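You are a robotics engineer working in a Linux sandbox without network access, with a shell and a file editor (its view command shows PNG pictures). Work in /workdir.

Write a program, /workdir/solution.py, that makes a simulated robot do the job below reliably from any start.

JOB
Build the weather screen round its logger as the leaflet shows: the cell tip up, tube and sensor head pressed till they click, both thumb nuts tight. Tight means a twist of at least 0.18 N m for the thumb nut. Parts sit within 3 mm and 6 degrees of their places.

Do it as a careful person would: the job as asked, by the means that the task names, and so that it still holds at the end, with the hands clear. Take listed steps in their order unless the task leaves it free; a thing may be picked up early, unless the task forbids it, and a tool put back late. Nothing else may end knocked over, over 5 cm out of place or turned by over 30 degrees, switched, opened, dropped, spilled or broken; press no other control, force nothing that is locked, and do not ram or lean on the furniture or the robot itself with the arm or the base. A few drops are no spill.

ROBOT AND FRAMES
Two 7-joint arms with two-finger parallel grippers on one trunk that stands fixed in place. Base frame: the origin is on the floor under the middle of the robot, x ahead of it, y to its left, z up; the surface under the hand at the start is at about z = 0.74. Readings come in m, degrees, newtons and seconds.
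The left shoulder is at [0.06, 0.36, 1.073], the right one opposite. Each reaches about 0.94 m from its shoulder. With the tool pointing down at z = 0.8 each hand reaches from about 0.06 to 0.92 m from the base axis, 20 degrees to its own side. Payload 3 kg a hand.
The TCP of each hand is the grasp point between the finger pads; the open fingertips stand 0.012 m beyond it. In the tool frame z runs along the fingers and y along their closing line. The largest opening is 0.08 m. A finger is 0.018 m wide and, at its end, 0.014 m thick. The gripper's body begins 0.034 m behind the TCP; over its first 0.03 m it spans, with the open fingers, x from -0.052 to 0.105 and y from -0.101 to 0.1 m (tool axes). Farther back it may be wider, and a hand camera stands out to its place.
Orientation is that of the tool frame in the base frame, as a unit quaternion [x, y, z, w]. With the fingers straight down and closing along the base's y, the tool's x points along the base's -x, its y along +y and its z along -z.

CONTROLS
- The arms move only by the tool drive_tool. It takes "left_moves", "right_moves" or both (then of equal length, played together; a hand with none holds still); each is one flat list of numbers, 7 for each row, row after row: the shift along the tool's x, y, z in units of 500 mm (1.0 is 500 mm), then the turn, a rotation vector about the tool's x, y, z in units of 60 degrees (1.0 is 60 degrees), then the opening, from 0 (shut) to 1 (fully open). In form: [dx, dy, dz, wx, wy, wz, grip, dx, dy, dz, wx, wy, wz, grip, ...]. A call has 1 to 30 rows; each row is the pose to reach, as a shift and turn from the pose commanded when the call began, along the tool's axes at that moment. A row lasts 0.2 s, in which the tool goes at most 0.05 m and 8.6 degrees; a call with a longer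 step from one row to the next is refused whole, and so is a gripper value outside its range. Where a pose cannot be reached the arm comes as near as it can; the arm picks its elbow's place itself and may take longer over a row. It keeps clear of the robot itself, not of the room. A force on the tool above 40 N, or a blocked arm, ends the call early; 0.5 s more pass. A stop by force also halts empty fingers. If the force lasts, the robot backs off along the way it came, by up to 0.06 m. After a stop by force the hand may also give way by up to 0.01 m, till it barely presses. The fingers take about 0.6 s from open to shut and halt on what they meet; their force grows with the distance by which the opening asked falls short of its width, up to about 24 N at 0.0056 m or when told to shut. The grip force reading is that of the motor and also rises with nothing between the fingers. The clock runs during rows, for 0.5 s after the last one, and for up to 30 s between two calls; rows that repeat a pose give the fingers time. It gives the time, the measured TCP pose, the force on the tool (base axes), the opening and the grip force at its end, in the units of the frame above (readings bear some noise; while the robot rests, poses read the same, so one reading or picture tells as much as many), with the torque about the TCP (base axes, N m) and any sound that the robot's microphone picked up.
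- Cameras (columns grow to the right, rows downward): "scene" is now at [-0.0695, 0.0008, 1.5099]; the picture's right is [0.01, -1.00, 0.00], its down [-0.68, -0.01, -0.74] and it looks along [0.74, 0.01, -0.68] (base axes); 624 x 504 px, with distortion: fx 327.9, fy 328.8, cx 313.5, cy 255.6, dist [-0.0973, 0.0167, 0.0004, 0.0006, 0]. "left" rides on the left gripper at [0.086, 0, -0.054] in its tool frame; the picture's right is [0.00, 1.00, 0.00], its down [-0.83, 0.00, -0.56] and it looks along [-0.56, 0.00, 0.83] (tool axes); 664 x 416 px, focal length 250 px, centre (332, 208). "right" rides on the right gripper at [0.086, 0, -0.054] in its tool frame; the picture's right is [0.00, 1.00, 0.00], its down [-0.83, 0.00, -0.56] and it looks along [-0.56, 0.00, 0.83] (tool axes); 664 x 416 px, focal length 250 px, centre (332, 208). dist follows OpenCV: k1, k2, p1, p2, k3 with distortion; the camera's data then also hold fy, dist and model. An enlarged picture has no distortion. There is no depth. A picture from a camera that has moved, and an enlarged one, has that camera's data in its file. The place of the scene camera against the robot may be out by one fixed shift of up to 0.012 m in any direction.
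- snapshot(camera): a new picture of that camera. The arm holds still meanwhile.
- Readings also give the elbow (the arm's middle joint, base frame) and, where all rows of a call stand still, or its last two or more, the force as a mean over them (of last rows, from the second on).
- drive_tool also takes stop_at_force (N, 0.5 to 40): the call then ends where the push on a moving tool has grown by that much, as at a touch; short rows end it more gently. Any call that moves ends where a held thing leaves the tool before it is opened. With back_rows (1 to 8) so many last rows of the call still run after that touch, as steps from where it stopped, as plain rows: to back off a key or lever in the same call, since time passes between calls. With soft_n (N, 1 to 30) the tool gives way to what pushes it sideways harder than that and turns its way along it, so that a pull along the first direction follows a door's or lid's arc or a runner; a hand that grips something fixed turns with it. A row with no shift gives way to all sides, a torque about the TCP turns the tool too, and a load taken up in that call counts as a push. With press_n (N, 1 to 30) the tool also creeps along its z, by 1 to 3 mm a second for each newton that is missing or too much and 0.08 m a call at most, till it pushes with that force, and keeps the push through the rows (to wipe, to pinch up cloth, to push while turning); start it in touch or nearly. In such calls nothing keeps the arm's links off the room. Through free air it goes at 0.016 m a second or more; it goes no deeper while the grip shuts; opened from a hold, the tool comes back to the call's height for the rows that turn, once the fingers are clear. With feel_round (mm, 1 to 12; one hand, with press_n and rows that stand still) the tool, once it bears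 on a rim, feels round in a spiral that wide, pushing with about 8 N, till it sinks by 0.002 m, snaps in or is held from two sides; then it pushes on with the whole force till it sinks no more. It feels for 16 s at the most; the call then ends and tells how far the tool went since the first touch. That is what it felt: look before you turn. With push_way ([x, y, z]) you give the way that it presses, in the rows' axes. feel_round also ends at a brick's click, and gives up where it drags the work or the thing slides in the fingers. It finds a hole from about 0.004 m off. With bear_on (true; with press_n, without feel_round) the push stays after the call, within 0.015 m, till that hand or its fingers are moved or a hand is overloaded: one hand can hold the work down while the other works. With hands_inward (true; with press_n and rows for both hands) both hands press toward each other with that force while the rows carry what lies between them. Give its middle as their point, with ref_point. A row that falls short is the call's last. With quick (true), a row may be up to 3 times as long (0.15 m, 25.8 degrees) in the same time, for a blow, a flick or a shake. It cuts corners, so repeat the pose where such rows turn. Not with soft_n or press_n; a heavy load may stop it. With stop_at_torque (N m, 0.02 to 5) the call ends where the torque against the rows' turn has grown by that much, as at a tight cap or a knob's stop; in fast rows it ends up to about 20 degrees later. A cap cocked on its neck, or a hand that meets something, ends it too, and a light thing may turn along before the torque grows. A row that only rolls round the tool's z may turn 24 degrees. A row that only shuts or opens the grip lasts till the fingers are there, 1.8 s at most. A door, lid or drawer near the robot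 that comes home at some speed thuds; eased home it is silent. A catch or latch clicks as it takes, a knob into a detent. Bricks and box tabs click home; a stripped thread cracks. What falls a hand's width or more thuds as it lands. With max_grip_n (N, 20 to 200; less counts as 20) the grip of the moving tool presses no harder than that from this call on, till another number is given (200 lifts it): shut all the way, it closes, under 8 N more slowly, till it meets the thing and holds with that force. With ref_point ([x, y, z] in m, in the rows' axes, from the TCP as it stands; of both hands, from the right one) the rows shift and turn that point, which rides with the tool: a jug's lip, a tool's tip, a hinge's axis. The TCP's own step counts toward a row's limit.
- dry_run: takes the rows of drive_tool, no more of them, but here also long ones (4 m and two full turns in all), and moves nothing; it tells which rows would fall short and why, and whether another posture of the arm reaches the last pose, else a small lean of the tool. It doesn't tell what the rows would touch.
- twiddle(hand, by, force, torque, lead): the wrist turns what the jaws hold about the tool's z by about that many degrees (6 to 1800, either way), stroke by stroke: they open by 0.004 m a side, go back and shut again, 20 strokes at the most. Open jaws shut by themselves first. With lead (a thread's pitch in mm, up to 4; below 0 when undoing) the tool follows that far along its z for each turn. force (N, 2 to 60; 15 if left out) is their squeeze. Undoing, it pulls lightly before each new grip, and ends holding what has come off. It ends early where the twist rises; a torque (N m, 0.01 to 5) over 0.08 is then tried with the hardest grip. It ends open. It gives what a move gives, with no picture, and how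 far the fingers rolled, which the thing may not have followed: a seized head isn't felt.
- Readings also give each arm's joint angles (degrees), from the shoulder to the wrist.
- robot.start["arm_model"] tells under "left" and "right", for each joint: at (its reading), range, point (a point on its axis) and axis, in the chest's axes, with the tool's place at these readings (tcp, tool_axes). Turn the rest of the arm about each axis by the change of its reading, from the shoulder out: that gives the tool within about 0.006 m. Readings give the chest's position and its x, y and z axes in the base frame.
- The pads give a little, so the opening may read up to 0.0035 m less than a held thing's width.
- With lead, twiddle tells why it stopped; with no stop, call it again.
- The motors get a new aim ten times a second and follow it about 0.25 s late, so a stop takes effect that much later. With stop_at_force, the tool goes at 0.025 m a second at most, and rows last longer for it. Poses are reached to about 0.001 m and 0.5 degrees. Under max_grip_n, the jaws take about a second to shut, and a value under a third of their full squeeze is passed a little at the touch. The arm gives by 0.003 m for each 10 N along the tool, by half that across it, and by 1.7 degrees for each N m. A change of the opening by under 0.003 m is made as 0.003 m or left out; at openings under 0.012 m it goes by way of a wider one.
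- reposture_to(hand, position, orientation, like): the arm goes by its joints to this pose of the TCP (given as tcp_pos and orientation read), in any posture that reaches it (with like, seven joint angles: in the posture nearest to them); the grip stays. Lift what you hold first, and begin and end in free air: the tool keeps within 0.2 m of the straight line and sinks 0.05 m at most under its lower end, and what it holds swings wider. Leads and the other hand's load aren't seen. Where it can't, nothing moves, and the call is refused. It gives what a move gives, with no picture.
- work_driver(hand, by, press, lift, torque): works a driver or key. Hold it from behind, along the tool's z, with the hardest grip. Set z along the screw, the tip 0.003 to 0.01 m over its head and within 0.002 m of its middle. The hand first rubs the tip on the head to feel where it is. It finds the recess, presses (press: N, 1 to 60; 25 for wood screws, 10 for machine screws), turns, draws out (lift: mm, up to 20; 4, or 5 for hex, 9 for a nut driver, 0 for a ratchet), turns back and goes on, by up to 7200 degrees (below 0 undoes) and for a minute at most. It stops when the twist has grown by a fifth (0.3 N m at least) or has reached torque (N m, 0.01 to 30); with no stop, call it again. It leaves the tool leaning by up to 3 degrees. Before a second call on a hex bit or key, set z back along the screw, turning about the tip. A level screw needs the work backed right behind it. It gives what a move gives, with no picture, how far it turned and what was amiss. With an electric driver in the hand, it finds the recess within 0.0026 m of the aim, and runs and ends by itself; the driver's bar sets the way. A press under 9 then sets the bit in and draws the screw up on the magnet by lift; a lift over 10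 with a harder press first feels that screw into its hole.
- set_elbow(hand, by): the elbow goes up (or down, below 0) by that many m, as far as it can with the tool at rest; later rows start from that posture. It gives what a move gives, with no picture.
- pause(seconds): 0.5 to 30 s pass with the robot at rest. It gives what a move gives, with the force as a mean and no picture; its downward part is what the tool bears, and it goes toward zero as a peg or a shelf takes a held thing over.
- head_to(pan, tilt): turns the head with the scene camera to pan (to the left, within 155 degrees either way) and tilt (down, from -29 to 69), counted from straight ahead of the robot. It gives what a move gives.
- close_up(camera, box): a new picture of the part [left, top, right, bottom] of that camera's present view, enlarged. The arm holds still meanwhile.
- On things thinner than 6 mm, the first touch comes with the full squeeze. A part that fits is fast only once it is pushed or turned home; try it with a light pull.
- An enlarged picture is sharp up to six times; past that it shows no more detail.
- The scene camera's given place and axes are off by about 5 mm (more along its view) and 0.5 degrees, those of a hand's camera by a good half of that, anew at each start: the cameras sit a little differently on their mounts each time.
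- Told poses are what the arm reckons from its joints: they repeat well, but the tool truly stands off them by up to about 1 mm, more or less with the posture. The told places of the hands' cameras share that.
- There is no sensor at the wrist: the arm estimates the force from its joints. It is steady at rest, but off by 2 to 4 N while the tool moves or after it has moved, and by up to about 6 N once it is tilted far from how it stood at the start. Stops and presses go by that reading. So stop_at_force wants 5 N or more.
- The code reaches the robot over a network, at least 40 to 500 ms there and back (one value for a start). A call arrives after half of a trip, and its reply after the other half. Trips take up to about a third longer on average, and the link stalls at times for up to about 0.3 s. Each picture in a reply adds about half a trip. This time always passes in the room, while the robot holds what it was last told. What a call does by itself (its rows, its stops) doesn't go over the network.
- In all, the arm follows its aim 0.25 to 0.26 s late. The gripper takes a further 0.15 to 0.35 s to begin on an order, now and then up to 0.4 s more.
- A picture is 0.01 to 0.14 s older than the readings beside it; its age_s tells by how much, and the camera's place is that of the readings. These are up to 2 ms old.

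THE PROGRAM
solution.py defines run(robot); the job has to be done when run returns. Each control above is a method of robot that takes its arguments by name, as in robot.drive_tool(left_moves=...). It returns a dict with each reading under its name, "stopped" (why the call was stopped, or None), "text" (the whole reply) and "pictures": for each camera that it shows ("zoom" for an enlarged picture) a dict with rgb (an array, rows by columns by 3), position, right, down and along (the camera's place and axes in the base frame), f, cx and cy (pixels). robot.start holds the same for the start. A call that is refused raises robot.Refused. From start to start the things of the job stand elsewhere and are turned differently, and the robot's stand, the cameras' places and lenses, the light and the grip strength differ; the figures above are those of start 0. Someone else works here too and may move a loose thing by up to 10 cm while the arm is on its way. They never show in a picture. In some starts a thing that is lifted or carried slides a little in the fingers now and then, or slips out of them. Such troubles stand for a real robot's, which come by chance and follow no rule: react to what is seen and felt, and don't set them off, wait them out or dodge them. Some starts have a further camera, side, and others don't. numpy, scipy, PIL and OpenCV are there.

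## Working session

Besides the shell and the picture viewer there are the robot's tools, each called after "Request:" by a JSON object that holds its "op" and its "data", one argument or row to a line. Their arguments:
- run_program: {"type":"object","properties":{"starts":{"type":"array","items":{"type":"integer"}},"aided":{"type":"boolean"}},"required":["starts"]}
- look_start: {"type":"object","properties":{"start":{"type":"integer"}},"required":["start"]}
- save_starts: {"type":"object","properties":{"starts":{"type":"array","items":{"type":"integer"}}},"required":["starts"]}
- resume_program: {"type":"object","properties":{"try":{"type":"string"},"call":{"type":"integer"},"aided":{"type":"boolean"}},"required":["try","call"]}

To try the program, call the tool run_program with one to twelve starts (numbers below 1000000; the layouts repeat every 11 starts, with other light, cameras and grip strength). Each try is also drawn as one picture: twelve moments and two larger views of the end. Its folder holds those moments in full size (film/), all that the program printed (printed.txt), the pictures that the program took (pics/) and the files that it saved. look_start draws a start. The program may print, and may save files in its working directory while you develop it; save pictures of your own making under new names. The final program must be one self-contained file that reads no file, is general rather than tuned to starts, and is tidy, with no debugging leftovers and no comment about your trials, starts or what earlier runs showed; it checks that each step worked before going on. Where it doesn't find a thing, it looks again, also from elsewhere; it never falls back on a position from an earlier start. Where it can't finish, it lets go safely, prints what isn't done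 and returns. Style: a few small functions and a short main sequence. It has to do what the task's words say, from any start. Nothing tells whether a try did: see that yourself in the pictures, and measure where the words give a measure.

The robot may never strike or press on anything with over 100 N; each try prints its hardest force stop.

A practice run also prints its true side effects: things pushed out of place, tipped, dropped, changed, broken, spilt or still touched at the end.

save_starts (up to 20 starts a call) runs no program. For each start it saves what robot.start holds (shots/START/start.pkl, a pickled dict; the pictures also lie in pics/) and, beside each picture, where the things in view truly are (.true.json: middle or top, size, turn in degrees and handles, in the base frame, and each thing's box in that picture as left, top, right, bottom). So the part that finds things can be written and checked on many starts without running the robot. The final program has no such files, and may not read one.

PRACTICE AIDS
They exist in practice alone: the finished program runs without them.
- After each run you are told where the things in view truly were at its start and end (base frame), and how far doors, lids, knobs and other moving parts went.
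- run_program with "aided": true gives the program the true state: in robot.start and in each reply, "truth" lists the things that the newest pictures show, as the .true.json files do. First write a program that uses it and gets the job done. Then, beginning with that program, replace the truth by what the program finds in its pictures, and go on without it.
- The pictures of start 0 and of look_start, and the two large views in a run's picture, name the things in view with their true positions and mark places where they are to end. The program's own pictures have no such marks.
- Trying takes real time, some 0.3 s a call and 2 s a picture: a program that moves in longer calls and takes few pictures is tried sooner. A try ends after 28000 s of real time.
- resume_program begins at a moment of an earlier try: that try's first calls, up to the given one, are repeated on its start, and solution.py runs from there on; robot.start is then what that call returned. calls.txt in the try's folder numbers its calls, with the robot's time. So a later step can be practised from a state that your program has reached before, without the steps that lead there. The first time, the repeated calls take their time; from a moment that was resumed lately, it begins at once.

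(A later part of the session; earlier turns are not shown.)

Request:
{"op": "run_program", "data": {
  "starts": [0]
}}

```text
start 0: the program ran to its end; ended at 45 s after 51 calls; force stops 0; side effects: none; picture: runs/003_start0/film.png
truly, at the start (base frame, m): screen base middle [0.764, -0.023, 0.808], turned -74.0 degrees; louvre ring middle [0.648, 0.175, 0.752], turned -85.0 degrees; louvre ring middle [0.671, 0.38, 0.752], turned -109.0 degrees; louvre ring middle [0.82, 0.162, 0.752], turned -72.0 degrees; louvre ring middle [0.86, 0.354, 0.752], turned -105.0 degrees; screen roof middle [0.806, -0.226, 0.759], turned -79.0 degrees; spacer middle [0.603, -0.176, 0.757], turned -87.0 degrees; spacer middle [0.606, -0.226, 0.757], turned -87.0 degrees; spacer middle [0.61, -0.276, 0.757], turned -87.0 degrees; spacer middle [0.613, -0.326, 0.757], turned -87.0 degrees; spacer middle [0.616, -0.375, 0.757], turned -87.0 degrees; spacer middle [0.653, -0.173, 0.757], turned -87.0 degrees; spacer middle [0.656, -0.223, 0.757], turned -87.0 degrees; spacer middle [0.659, -0.273, 0.757], turned -87.0 degrees; spacer middle [0.662, -0.323, 0.757], turned -87.0 degrees; spacer middle [0.665, -0.372, 0.757], turned -87.0 degrees
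truly, at the end (base frame, m): screen base middle [0.764, -0.023, 0.808], turned -74.0 degrees; louvre ring middle [0.631, 0.126, 0.752], turned -86.0 degrees; louvre ring middle [0.671, 0.38, 0.752], turned -109.0 degrees; louvre ring middle [0.82, 0.162, 0.752], turned -72.0 degrees; louvre ring middle [0.86, 0.354, 0.752], turned -105.0 degrees; screen roof middle [0.806, -0.226, 0.759], turned -79.0 degrees; spacer middle [0.603, -0.176, 0.757], turned -87.0 degrees; spacer middle [0.606, -0.226, 0.757], turned -87.0 degrees; spacer middle [0.61, -0.276, 0.757], turned -87.0 degrees; spacer middle [0.613, -0.326, 0.757], turned -87.0 degrees; spacer middle [0.616, -0.375, 0.757], turned -87.0 degrees; spacer middle [0.653, -0.173, 0.757], turned -87.0 degrees; spacer middle [0.656, -0.223, 0.757], turned -87.0 degrees; spacer middle [0.659, -0.273, 0.757], turned -87.0 degrees; spacer middle [0.662, -0.323, 0.757], turned -87.0 degrees; spacer middle [0.665, -0.372, 0.757], turned -87.0 degrees
left t 1.8 cmd [0.55 0.35 1.05] err [-0.6  0.4 -0.4] [-0.2292 -0.1146 -0.1146] F [0.1, -1.1, 1.3] w 0.0799 None
right t 4.3 cmd [ 0.85 -0.08  1.02] err [-0.6  0.  -0.1] [-0.0623  0.0419 -0.2486] F [1.1, 0.8, -2.3] w 0.0799 None
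right t 8.0 cmd [ 0.76 -0.36  0.93] err [-0.1  1.2 -0.2] [-0.0404 -0.1662 -0.2531] F [-0.1, -0.9, -1.0] w 0.0799 None
right t 10.2 cmd [ 0.74 -0.36  0.83] err [-0.2  0.   0.1] [-0.0404 -0.1662 -0.2531] F [1.4, 0.5, -1.2] w 0.0799 None
right t 13.6 cmd [ 0.74 -0.36  0.93] err [ 0.   0.3 -0.5] [-0.1146  0.      0.1146] F [0.3, -1.4, -2.3] w 0.0799 None
right t 15.3 cmd [ 0.86 -0.38  0.9 ] err [-24.6   3.9   5.2] [ 0.1042 -1.8533 -0.1242] F [-0.6, 0.7, -1.4] w 0.0799 None
right t 19.9 cmd [ 0.7  -0.27  0.95] err [-25.3   3.6  -0.9] [ 0.     -1.8333  0.1146] F [0.1, -0.4, -1.8] w 0.0799 None
right t 21.6 cmd [ 0.63 -0.27  0.82] err [-21.3   3.9  -2.6] [ 0.     -1.8333  0.1146] F [0.6, -0.3, -1.9] w 0.0799 None
right t 23.9 cmd [ 0.55 -0.27  0.8 ] err [-21.    4.   -4.6] [ 0.2213 -1.9065  0.0593] F [1.8, 0.4, -0.6] w 0.0799 None
right t 26.3 cmd [ 0.6  -0.2   0.95] err [-26.3   4.   -3.3] [-0.1146 -2.0624  0.1146] F [-0.6, 0.7, -2.9] w 0.0799 None
right t 29.0 cmd [ 0.8   -0.023  0.93 ] err [-26.4   2.8   3.9] [-0.1172 -1.6373 -0.2424] F [0.1, -1.3, -1.6] w 0.0799 None
right t 32.1 cmd [ 0.66 -0.05  0.93] err [-24.7   3.4  -1.9] [-0.0225 -1.7824  0.1217] F [0.2, -0.8, -1.2] w 0.0799 None
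right t 34.2 cmd [ 0.66 -0.05  0.83] err [-22.3   4.   -1.8] [-0.1832 -1.9395  0.122 ] F [1.0, -2.4, -3.0] w 0.0799 None
right t 37.0 cmd [ 0.6 -0.2  1. ] err [-28.2   4.   -3.8] [ 0.1146 -2.0624  0.1146] F [-0.1, 1.5, -2.5] w 0.0799 None
left t 39.8 cmd [0.7   0.175 0.88 ] err [-0.4  0.1  0.8] [-0.1095 -0.1195 -0.0707] F [0.2, 1.0, 0.7] w 0.0799 None
left t 42.5 cmd [0.55  0.175 0.79 ] err [-0.1  0.   0.9] [ 0.0439  0.0847 -0.103 ] F [0.4, 0.1, 1.0] w 0.0799 None
left t 45.2 cmd [0.55 0.3  1.  ] err [-1.   1.   0.5] [-0.1146 -0.2292 -0.2292] F [-0.8, -0.2, 1.2] w 0.0799 None
```

```bash
cd /workdir && cat > dev/mont.py <<'EOF'
import sys,cv2,numpy as np
# usage: mont.py out cols flip(0/1) scale files...
out,cols,flip,sc=sys.argv[1],int(sys.argv[2]),int(sys.argv[3]),float(sys.argv[4])
ims=[]
for f in sys.argv[5:]:
    i=cv2.imread(f)
    if flip: i=cv2.rotate(i,cv2.ROTATE_180)
    i=cv2.resize(i,None,fx=sc,fy=sc,interpolation=cv2.INTER_AREA if sc<1 else cv2.INTER_CUBIC)
    cv2.putText(i,f.split('/')[-1][:-4],(3,14),0,0.5,(0,255,255),1)
    ims.append(i)
H=max(i.shape[0] for i in ims);W=max(i.shape[1] for i in ims)
rows=(len(ims)+cols-1)//cols
M=np.zeros((H*rows,W*cols,3),np.uint8)
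for k,i in enumerate(ims): M[k//cols*H:k//cols*H+i.shape[0],k%cols*W:k%cols*W+i.shape[1]]=i
cv2.imwrite(out,M)
EOF
cd runs/003_start0; python3 ../../dev/mont.py ../../m1.png 2 1 1.3 leafB_zoom.png leafA_zoom.png leafC_zoom.png trayS_right.png;  python3 ../../dev/mont.py ../../m2.png 3 1 1 trayT_right.png side_*_zoom.png trayU_right.png top_*_zoom.png
```

```text
(no output)
```

View /workdir/m1.png

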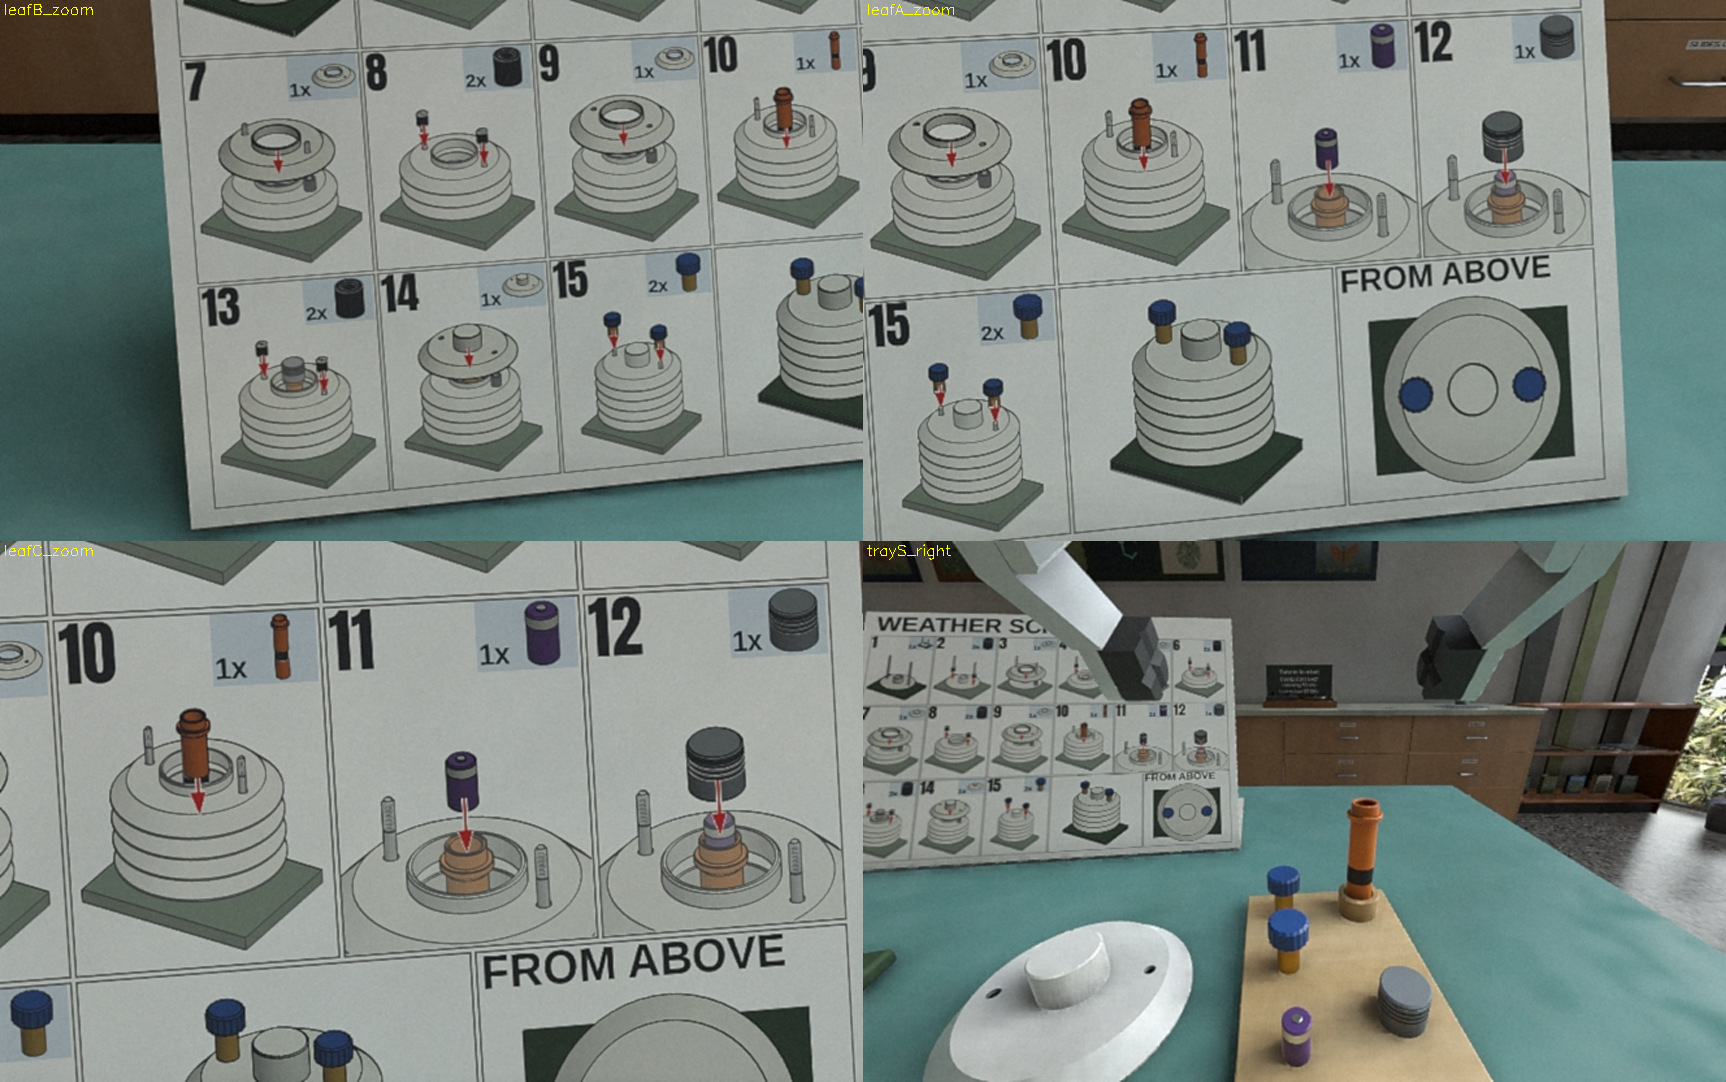

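View /workdir/m2.png

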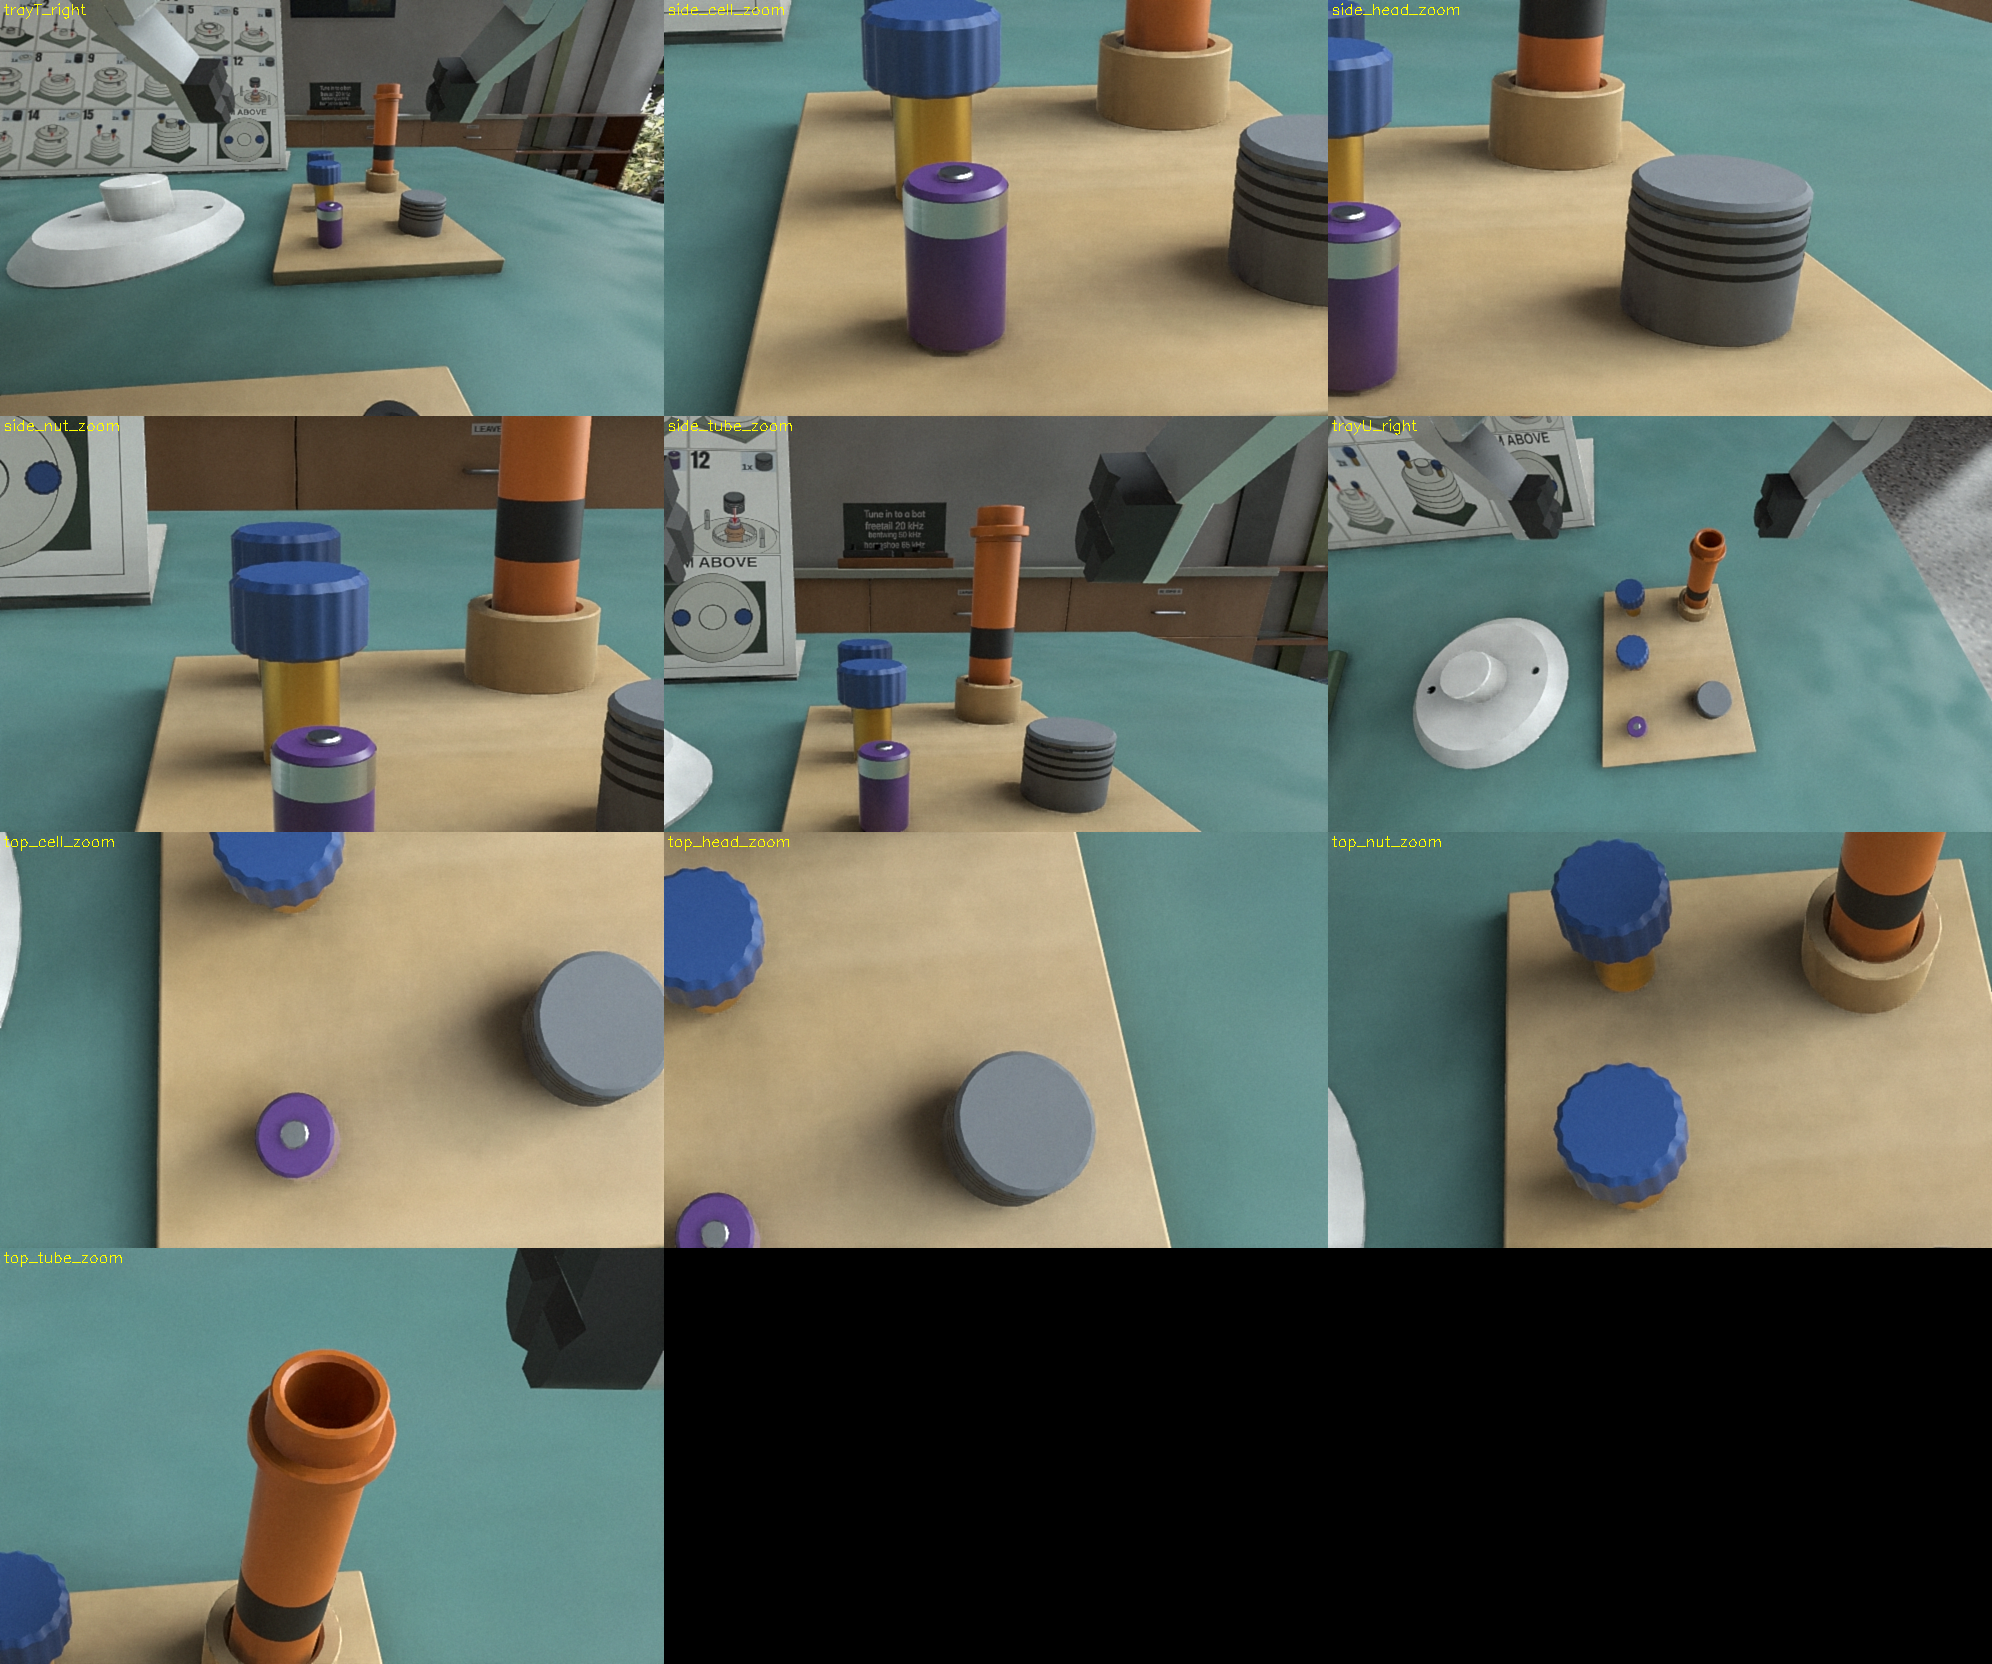

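```bash
cd /workdir/runs/003_start0; python3 ../../dev/mont.py ../../m1.png 3 1 1 sp_right.png sp1_zoom.png sp2_zoom.png baseU_right.png baseU1_zoom.png baseS1_zoom.png ringU_left.png ringU1_zoom.png ringS1_zoom.png
```

```text
(no output)
```

View /workdir/m1.png

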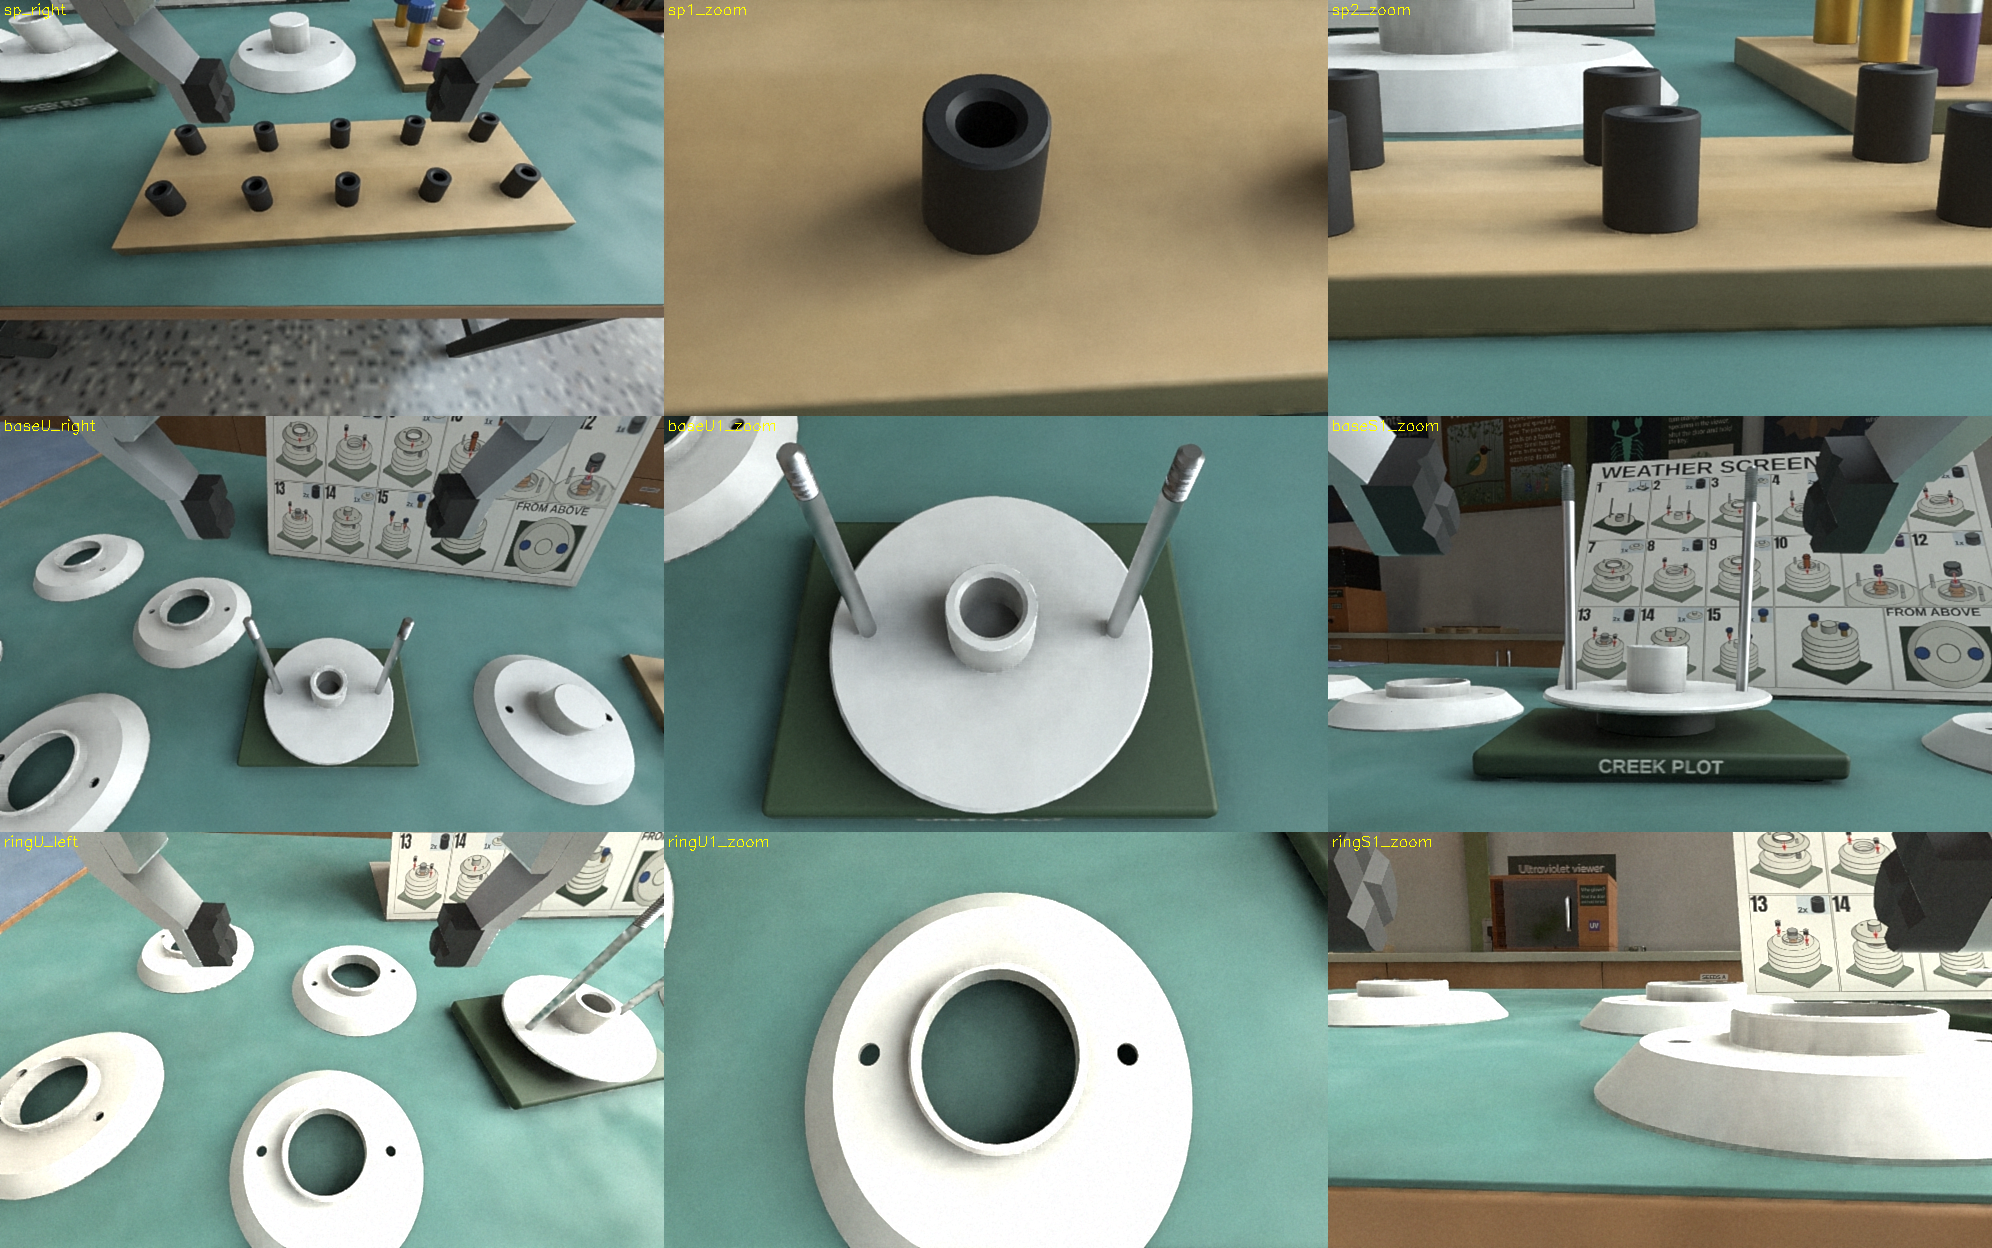

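```bash
cd /workdir && cat > dev/lib1.py <<'EOF'
import pickle
import numpy as np, cv2
from scipy.spatial.transform import Rotation as Rot
np.set_printoptions(precision=4, suppress=True, linewidth=200)
DOWN = Rot.from_quat([0, 1, 0, 0])
CAM = np.array([0.086, 0, -0.054]); ALONG = np.array([-0.563, 0, 0.8265])
def down(yaw=0.0, pitch=0.0):
    return Rot.from_euler('z', yaw, degrees=True) * Rot.from_euler('y', -pitch, degrees=True) * DOWN
class Arm:
    def __init__(s, robot, side):
        s.r, s.side = robot, side
        s.take(robot.start)
        s.g = min(1.0, s.w / 0.0799)
        s.pic = None
    def take(s, o):
        s.last = o
        s.p = np.array(o[s.side + '_tcp_pos']); s.R = Rot.from_quat(o[s.side + '_orientation'])
        s.w = o[s.side + '_grip_width']; s.F = np.array(o[s.side + '_ft_force']); s.T = np.array(o[s.side + '_ft_torque'])
        return o
    def go(s, p=None, R=None, g=None, step=0.045, hold=0, quiet=False, **kw):
        p = s.p if p is None else np.array(p, float); R = s.R if R is None else R; g = s.g if g is None else g
        d = s.R.inv().apply(p - s.p); w = (s.R.inv() * R).as_rotvec(degrees=True)
        n = int(max(1, np.ceil(np.linalg.norm(d) / step), np.ceil(np.linalg.norm(w) / 8)))
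        rows = [list(d * k / n / 0.5) + list(w * k / n / 60) + [g] for k in range(1, n + 1)]
        rows += [rows[-1]] * hold
        o = s.take(s.r.drive_tool(**{s.side + '_moves': [float(v) for r in rows for v in r]}, **kw))
        s.g = g; s.pic = None
        extra = [l for l in o['text'].split('\n') if not l.startswith(('t:', 'left_', 'right_', 'chest', 'head pan', 'left joints', 'right joints'))]
        if not quiet: print(s.side, 't', o['t'], 'cmd', p, 'err', ((s.p - p) * 1000).round(1), (s.R * R.inv()).as_rotvec(degrees=True).round(2), 'F', s.F, 'w', s.w, o['stopped'], extra)
        return o
    def snap(s):
        o = s.take(s.r.snapshot(camera=s.side)); s.pic = o['pictures'][s.side]
        return o
    def cam(s):
        R = s.R
        return dict(position=s.p + R.apply(CAM), right=R.apply([0, 1, 0]), down=R.apply([-0.8265, 0, -0.563]), along=R.apply(ALONG), f=249.9, cx=332, cy=208)
    def zoom(s, P, k):
        u, v = proj(s.cam(), P)
        w, h = 664 / k / 2, 416 / k / 2
        u = min(max(u, w), 664 - w); v = min(max(v, h), 416 - h)
        return s.take(s.r.close_up(camera=s.side, box=[int(u - w), int(v - h), int(u + w), int(v + h)]))
    def view(s, P, d, yaw, pitch, up=0):
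        R = down(yaw, pitch)
        ray = R.apply(ALONG + np.tan(np.radians(up)) * np.array([-0.8265, 0, -0.563])); ray /= np.linalg.norm(ray)
        return s.go(np.array(P) - d * ray - R.apply(CAM), R, hold=2)
def proj(pic, P):
    d = np.asarray(P, float) - pic['position']
    z = d @ pic['along']
    return np.stack([pic['cx'] + pic['f'] * (d @ pic['right']) / z, pic['cy'] + pic['f'] * (d @ pic['down']) / z], -1)
def save(name, o):
    pickle.dump(o, open(name + '.pkl', 'wb'))
    for c, p in o.get('pictures', {}).items():
        cv2.imwrite(f'{name}.png', p['rgb'][..., ::-1])
EOF
cat > dev/e3.py <<'EOF'
def run(robot):
    L, R = Arm(robot, 'left'), Arm(robot, 'right')
    L.go([0.45, 0.4, 1.05], down())
    B = np.array([0.764, -0.023, 0.81])
    for A, sg in ((R, 1), (L, -1)):
        for k, (d, yaw, pitch) in enumerate([(0.24, 25, 0), (0.22, 75, 5), (0.22, 70, 35), (0.22, 25, 35), (0.22, -25, 35), (0.24, -25, 10), (0.32, 25, 10), (0.2, 25, 20)]):
            A.view(B, d, sg * yaw, pitch)
            save(f'b_{A.side}{k}', A.snap())
            save(f'bz_{A.side}{k}', A.zoom(B, 2))
        p = A.p.copy()
        for dd in ([0.001, 0, 0], [0, 0.001, 0], [0, 0, 0.001], [0.0005, -0.0005, 0], [-0.003, 0, 0], [0,0,0], [0, 0, 0.01], [0,0,0]):
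            A.go(A.p + dd)
        A.go([0.5, -sg * 0.4, 1.05], down())
    # look at the right gripper with the left camera
    G = np.array([0.6, -0.05, 0.95])
    R.go(G, down(0, 0))
    L.view(G, 0.22, -90, 45)
    save('f0', L.snap()); save('f0z', L.zoom(G + [0, 0, 0.01], 3))
    R.go(G, down(90, 0), g=0.16)
    save('f1', L.snap()); save('f1z', L.zoom(G + [0, 0, 0.01], 3))
    save('own_closed', R.snap()); save('own_closedz', R.zoom(G, 4))
    R.go(G, down(90, 0), g=0.7)
    save('f2z', L.zoom(G + [0, 0, 0.01], 3))
    R.go(G, down(45, 0), g=0.7)
    save('f3z', L.zoom(G + [0, 0, 0.0], 5))
EOF
cat dev/lib1.py dev/e3.py > solution.py
```

```text
(no output)
```

Request:
{"op": "run_program", "data": {
  "starts": [0]
}}

```text
start 0: the program crashed; ended at 5 s after 3 calls; force stops 0; side effects: none; picture: runs/004_start0/film.png
truly, at the start (base frame, m): screen base middle [0.764, -0.023, 0.808], turned -74.0 degrees; louvre ring middle [0.648, 0.175, 0.752], turned -85.0 degrees; louvre ring middle [0.671, 0.38, 0.752], turned -109.0 degrees; louvre ring middle [0.82, 0.162, 0.752], turned -72.0 degrees; louvre ring middle [0.86, 0.354, 0.752], turned -105.0 degrees; screen roof middle [0.806, -0.226, 0.759], turned -79.0 degrees; spacer middle [0.603, -0.176, 0.757], turned -87.0 degrees; spacer middle [0.606, -0.226, 0.757], turned -87.0 degrees; spacer middle [0.61, -0.276, 0.757], turned -87.0 degrees; spacer middle [0.613, -0.326, 0.757], turned -87.0 degrees; spacer middle [0.616, -0.375, 0.757], turned -87.0 degrees; spacer middle [0.653, -0.173, 0.757], turned -87.0 degrees; spacer middle [0.656, -0.223, 0.757], turned -87.0 degrees; spacer middle [0.659, -0.273, 0.757], turned -87.0 degrees; spacer middle [0.662, -0.323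, 0.757], turned -87.0 degrees; spacer middle [0.665, -0.372, 0.757], turned -87.0 degrees
truly, at the end (base frame, m): screen base middle [0.764, -0.023, 0.808], turned -74.0 degrees; louvre ring middle [0.648, 0.175, 0.752], turned -85.0 degrees; louvre ring middle [0.671, 0.38, 0.752], turned -109.0 degrees; louvre ring middle [0.82, 0.162, 0.752], turned -72.0 degrees; louvre ring middle [0.86, 0.354, 0.752], turned -105.0 degrees; screen roof middle [0.806, -0.226, 0.759], turned -79.0 degrees; spacer middle [0.603, -0.176, 0.757], turned -87.0 degrees; spacer middle [0.606, -0.226, 0.757], turned -87.0 degrees; spacer middle [0.61, -0.276, 0.757], turned -87.0 degrees; spacer middle [0.613, -0.326, 0.757], turned -87.0 degrees; spacer middle [0.616, -0.375, 0.757], turned -87.0 degrees; spacer middle [0.653, -0.173, 0.757], turned -87.0 degrees; spacer middle [0.656, -0.223, 0.757], turned -87.0 degrees; spacer middle [0.659, -0.273, 0.757], turned -87.0 degrees; spacer middle [0.662, -0.323, 0.757], turned -87.0 degrees; spacer middle [0.665, -0.372, 0.757], turned -87.0 degrees
left t 2.2 cmd [0.45 0.4  1.05] err [-0.8 -0.6 -0.5] [-0.23 -0.11 -0.11] F [ 1.2 -0.2  1.6] w 0.0799 None []
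right t 5.0 cmd [ 0.7195 -0.0438  0.9544] err [-0.4 -0.6 -0.6] [ 0.02 -0.11 -0.18] F [-0.2  1.6 -1.4] w 0.0799 None []
Traceback (most recent call last):
  File "solution.py", line 61, in run
    save(f'b_{A.side}{k}', A.snap())
                           ~~~~~~^^
  File "solution.py", line 32, in snap
    o = s.take(s.r.snapshot(camera=s.side)); s.pic = o['pictures'][s.side]
  File "solution.py", line 17, in take
    s.p = np.array(o[s.side + '_tcp_pos']); s.R = Rot.from_quat(o[s.side + '_orientation'])
                   ~^^^^^^^^^^^^^^^^^^^^^
KeyError: 'right_tcp_pos'
```

```bash
cd /workdir && sed -i 's/o = s.take(s.r.snapshot(camera=s.side));/o = s.r.snapshot(camera=s.side);/; s/return s.take(s.r.close_up(camera=s.side, box=\[int(u - w), int(v - h), int(u + w), int(v + h)\]))/return s.r.close_up(camera=s.side, box=[int(u - w), int(v - h), int(u + w), int(v + h)])/' dev/lib1.py && python3 - <<'EOF'
import re
s=open('/workdir/dev/lib1.py').read()
s=s.replace("def save(name, o):\n","def save(name, o):\n    o = dict(o)\n")
open('/workdir/dev/lib1.py','w').write(s)
s=open('/workdir/dev/e3.py').read()
s=s.replace("save(f'b_{A.side}{k}', A.snap())","save(f'b_{A.side}{k}', {**A.snap(), 'p': A.p, 'q': A.R.as_quat(), 'j': A.last[A.side + '_joint angles']})")
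open('/workdir/dev/e3.py','w').write(s)
EOF
cat dev/lib1.py dev/e3.py > solution.py; python3 -c "
import pickle
o=pickle.load(open('runs/003_start0/sp.pkl','rb')); print({k:v for k,v in o.items() if k!='pictures'})"
```

```text
{'stopped': None, 'text': 'taken', 'taken': ''}
```

Request:
{"op": "run_program", "data": {
  "starts": [0]
}}

```text
start 0: the program ran to its end; ended at 82 s after 80 calls; force stops 0; side effects: none; picture: runs/005_start0/film.png
truly, at the start (base frame, m): screen base middle [0.764, -0.023, 0.808], turned -74.0 degrees; louvre ring middle [0.648, 0.175, 0.752], turned -85.0 degrees; louvre ring middle [0.671, 0.38, 0.752], turned -109.0 degrees; louvre ring middle [0.82, 0.162, 0.752], turned -72.0 degrees; louvre ring middle [0.86, 0.354, 0.752], turned -105.0 degrees; screen roof middle [0.806, -0.226, 0.759], turned -79.0 degrees; spacer middle [0.603, -0.176, 0.757], turned -87.0 degrees; spacer middle [0.606, -0.226, 0.757], turned -87.0 degrees; spacer middle [0.61, -0.276, 0.757], turned -87.0 degrees; spacer middle [0.613, -0.326, 0.757], turned -87.0 degrees; spacer middle [0.616, -0.375, 0.757], turned -87.0 degrees; spacer middle [0.653, -0.173, 0.757], turned -87.0 degrees; spacer middle [0.656, -0.223, 0.757], turned -87.0 degrees; spacer middle [0.659, -0.273, 0.757], turned -87.0 degrees; spacer middle [0.662, -0.323, 0.757], turned -87.0 degrees; spacer middle [0.665, -0.372, 0.757], turned -87.0 degrees
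truly, at the end (base frame, m): screen base middle [0.764, -0.023, 0.808], turned -74.0 degrees; louvre ring middle [0.648, 0.175, 0.752], turned -85.0 degrees; louvre ring middle [0.671, 0.38, 0.752], turned -109.0 degrees; louvre ring middle [0.82, 0.162, 0.752], turned -72.0 degrees; louvre ring middle [0.86, 0.354, 0.752], turned -105.0 degrees; screen roof middle [0.806, -0.226, 0.759], turned -79.0 degrees; spacer middle [0.603, -0.176, 0.757], turned -87.0 degrees; spacer middle [0.606, -0.226, 0.757], turned -87.0 degrees; spacer middle [0.61, -0.276, 0.757], turned -87.0 degrees; spacer middle [0.613, -0.326, 0.757], turned -87.0 degrees; spacer middle [0.616, -0.375, 0.757], turned -87.0 degrees; spacer middle [0.653, -0.173, 0.757], turned -87.0 degrees; spacer middle [0.656, -0.223, 0.757], turned -87.0 degrees; spacer middle [0.659, -0.273, 0.757], turned -87.0 degrees; spacer middle [0.662, -0.323, 0.757], turned -87.0 degrees; spacer middle [0.665, -0.372, 0.757], turned -87.0 degrees
34  0.11] F [-0.8  0.9 -0.2] w 0.0799 None []
left t 37.7 cmd [ 0.7195 -0.0022  0.9544] err [-0.7  0.1 -1.3] [ 0.22 -0.05  0.29] F [-0.1  0.3  1.1] w 0.0799 None []
left t 40.7 cmd [0.7514 0.0242 0.934 ] err [ 0.9  0.1 -0.5] [-0.16  0.05 -0.28] F [0.1 0.1 1.1] w 0.0799 None []
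left t 43.1 cmd [0.7283 0.075  0.893 ] err [-0.1 -0.1  0.1] [0.23 0.05 0.07] F [-0.1 -0.5  0.6] w 0.0799 None []
left t 46.0 cmd [0.6694 0.0211 0.893 ] err [-0.5 -0.4  0.7] [-0.41  0.04 -0.19] F [-0.7 -0.6  0.7] w 0.0799 None []
left t 49.0 cmd [ 0.6694 -0.0671  0.893 ] err [ 0.4 -0.3 -0.5] [ 0.17 -0.05  0.26] F [0.3 1.1 1.4] w 0.0799 None []
left t 51.5 cmd [ 0.6974 -0.054   0.9436] err [0.8 0.7 0.2] [0.21 0.18 0.06] F [0.3 0.8 1.2] w 0.0799 None []
left t 54.5 cmd [0.6468 0.0316 1.0009] err [-0.2  0.5 -0.2] [-0.26 -0.06 -0.08] F [ 1.  -0.7  2.4] w 0.0799 None []
left t 56.8 cmd [0.7069 0.0036 0.9055] err [ 0.2 -0.2 -0.1] [-0.04  0.06 -0.01] F [-0.5 -0.5  1. ] w 0.0799 None []
left t 58.2 cmd [0.7081 0.0034 0.9054] err [-0.1  0.  -0.1] [-0.11  0.02 -0.02] F [-0.9 -0.4  0.8] w 0.0799 None []
left t 59.1 cmd [0.708  0.0044 0.9053] err [ 0.   0.4 -0.2] [0. 0. 0.] F [-0.7 -0.7  0.5] w 0.0799 None []
left t 60.0 cmd [0.708  0.0048 0.9061] err [-0.1 -0.2  0.1] [0. 0. 0.] F [-0.7 -0.5  0.6] w 0.0799 None []
left t 60.9 cmd [0.7084 0.0041 0.9062] err [-0.4  0.5  0. ] [0. 0. 0.] F [-0.7 -0.5  0.6] w 0.0799 None []
left t 61.7 cmd [0.705  0.0046 0.9062] err [ 0.4 -1.2  0.1] [0. 0. 0.] F [0.  0.5 1.1] w 0.0799 None []
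left t 62.6 cmd [0.7054 0.0034 0.9063] err [0.2 0.5 0. ] [0. 0. 0.] F [-0.1  0.6  1.1] w 0.0799 None []
left t 63.5 cmd [0.7056 0.0039 0.9163] err [-0.2  0.1  0.1] [0. 0. 0.] F [-0.7  0.3  0.4] w 0.0799 None []
left t 64.4 cmd [0.7054 0.004  0.9164] err [ 0.1 -0.1 -0.1] [0. 0. 0.] F [-0.8  0.3  0.6] w 0.0799 None []
left t 67.3 cmd [0.5  0.4  1.05] err [-0.2 -0.6  0.9] [ 0.11 -0.46 -0.34] F [0.7 0.2 1. ] w 0.0799 None []
right t 69.8 cmd [ 0.6  -0.05  0.95] err [ 0.2 -1.2 -1.4] [-0.34  0.34 -0.11] F [-0.4 -1.5 -0.7] w 0.0799 None []
left t 73.5 cmd [0.6    0.0672 1.0136] err [ 1.1  0.5 -1.6] [0.1  0.39 0.1 ] F [-0.9  1.1 -0.5] w 0.0799 None []
right t 77.1 cmd [ 0.6  -0.05  0.95] err [-0.2 -0.1  0.6] [ 0.08 -0.08 -0.16] F [ 0.3  1.4 -2.9] w 0.0126 None []
right t 79.6 cmd [ 0.6  -0.05  0.95] err [ 0.7 -0.4 -0.2] [ 0.08 -0.08  0.16] F [-0.3 -0.4 -1.5] w 0.0564 None []
right t 81.8 cmd [ 0.6  -0.05  0.95] err [-0.2  0.6 -0.1] [ 0.3  -0.12 -0.08] F [ 0.8 -0.2 -0.9] w 0.0564 None []
```

```bash
cd /workdir/runs/005_start0; head -19 printed.txt; python3 ../../dev/mont.py ../../m1.png 3 0 1 f0.png f0z.png f1z.png f2z.png f3z.png own_closedz.png
```

```text
left t 2.4 cmd [0.45 0.4  1.05] err [-0.4 -0.1  0. ] [-0.11 -0.11  0.  ] F [ 0.9 -0.2  1.6] w 0.0799 None []
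right t 5.0 cmd [ 0.7195 -0.0438  0.9544] err [-0.9 -0.2 -0.6] [-0.07  0.34 -0.18] F [-0.8  0.6 -1.4] w 0.0799 None []
right t 8.1 cmd [ 0.7514 -0.0702  0.934 ] err [0.7 0.3 0.5] [ 0.02 -0.33  0.1 ] F [ 1.1 -0.3 -0.6] w 0.0799 None []
right t 10.5 cmd [ 0.7283 -0.121   0.893 ] err [-0.   0.5 -0.2] [0.27 0.04 0.22] F [ 2.   0.1 -0.1] w 0.0799 None []
right t 13.4 cmd [ 0.6694 -0.0671  0.893 ] err [ 0.4 -0.3  0.2] [-0.22  0.01 -0.11] F [ 1.5 -0.6 -1.3] w 0.0799 None []
right t 16.4 cmd [0.6694 0.0211 0.893 ] err [-0.1 -0.1 -0.4] [-0.21  0.11 -0.03] F [ 0.4 -1.6 -2.9] w 0.0799 None []
right t 18.8 cmd [0.6974 0.008  0.9436] err [ 0.1  0.5 -0.2] [0.34 0.06 0.1 ] F [ 0.   0.3 -1.2] w 0.0799 None []
right t 21.9 cmd [ 0.6468 -0.0776  1.0009] err [-0.7 -0.3 -0.2] [-0.25 -0.4   0.02] F [ 1.1  0.7 -1.7] w 0.0799 None []
right t 24.1 cmd [ 0.7069 -0.0496  0.9055] err [-0.6 -0.2  0. ] [0.21 0.22 0.16] F [0.2 0.  0.3] w 0.0799 None []
right t 25.5 cmd [ 0.7073 -0.0498  0.9055] err [0.3 0.2 0.2] [-0.03  0.13 -0.02] F [ 0.7  0.7 -0.5] w 0.0799 None []
right t 26.4 cmd [ 0.7076 -0.0486  0.9057] err [-0.3 -0.1  0. ] [ 0.03 -0.13  0.02] F [ 1.7 -0.3 -1.3] w 0.0799 None []
right t 27.3 cmd [ 0.7073 -0.0487  0.9067] err [ 0.1  0.1 -0.1] [0. 0. 0.] F [ 1.8 -1.2 -1.5] w 0.0799 None []
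right t 28.1 cmd [ 0.7079 -0.0491  0.9066] err [ 0.4  0.3 -0.1] [-0.03  0.13 -0.02] F [ 1.3 -1.4 -1.2] w 0.0799 None []
right t 29.0 cmd [ 0.7053 -0.0488  0.9065] err [0.1 0.1 0.3] [ 0.04 -0.11 -0.11] F [-0.2 -2.3 -2.7] w 0.0799 None []
right t 29.9 cmd [ 0.7054 -0.0487  0.9068] err [-0.2  0.2  0.2] [0. 0. 0.] F [-0.4 -1.6 -0.6] w 0.0799 None []
right t 30.8 cmd [ 0.7052 -0.0485  0.917 ] err [ 0.  -0.4 -0.1] [0. 0. 0.] F [ 1.7 -0.1 -3.1] w 0.0799 None []
right t 31.6 cmd [ 0.7052 -0.0489  0.9169] err [ 0.1  0.1 -0.1] [0. 0. 0.] F [ 1.5 -0.1 -3.1] w 0.0799 None []
right t 34.4 cmd [ 0.5  -0.4   1.05] err [-0.6  1.4  0.5] [ 0.   -0.34  0.11] F [-0.8  0.9 -0.2] w 0.0799 None []
left t 37.7 cmd [ 0.7195 -0.0022  0.9544] err [-0.7  0.1 -1.3] [ 0.22 -0.05  0.29] F [-0.1  0.3  1.1] w 0.0799 None []
```

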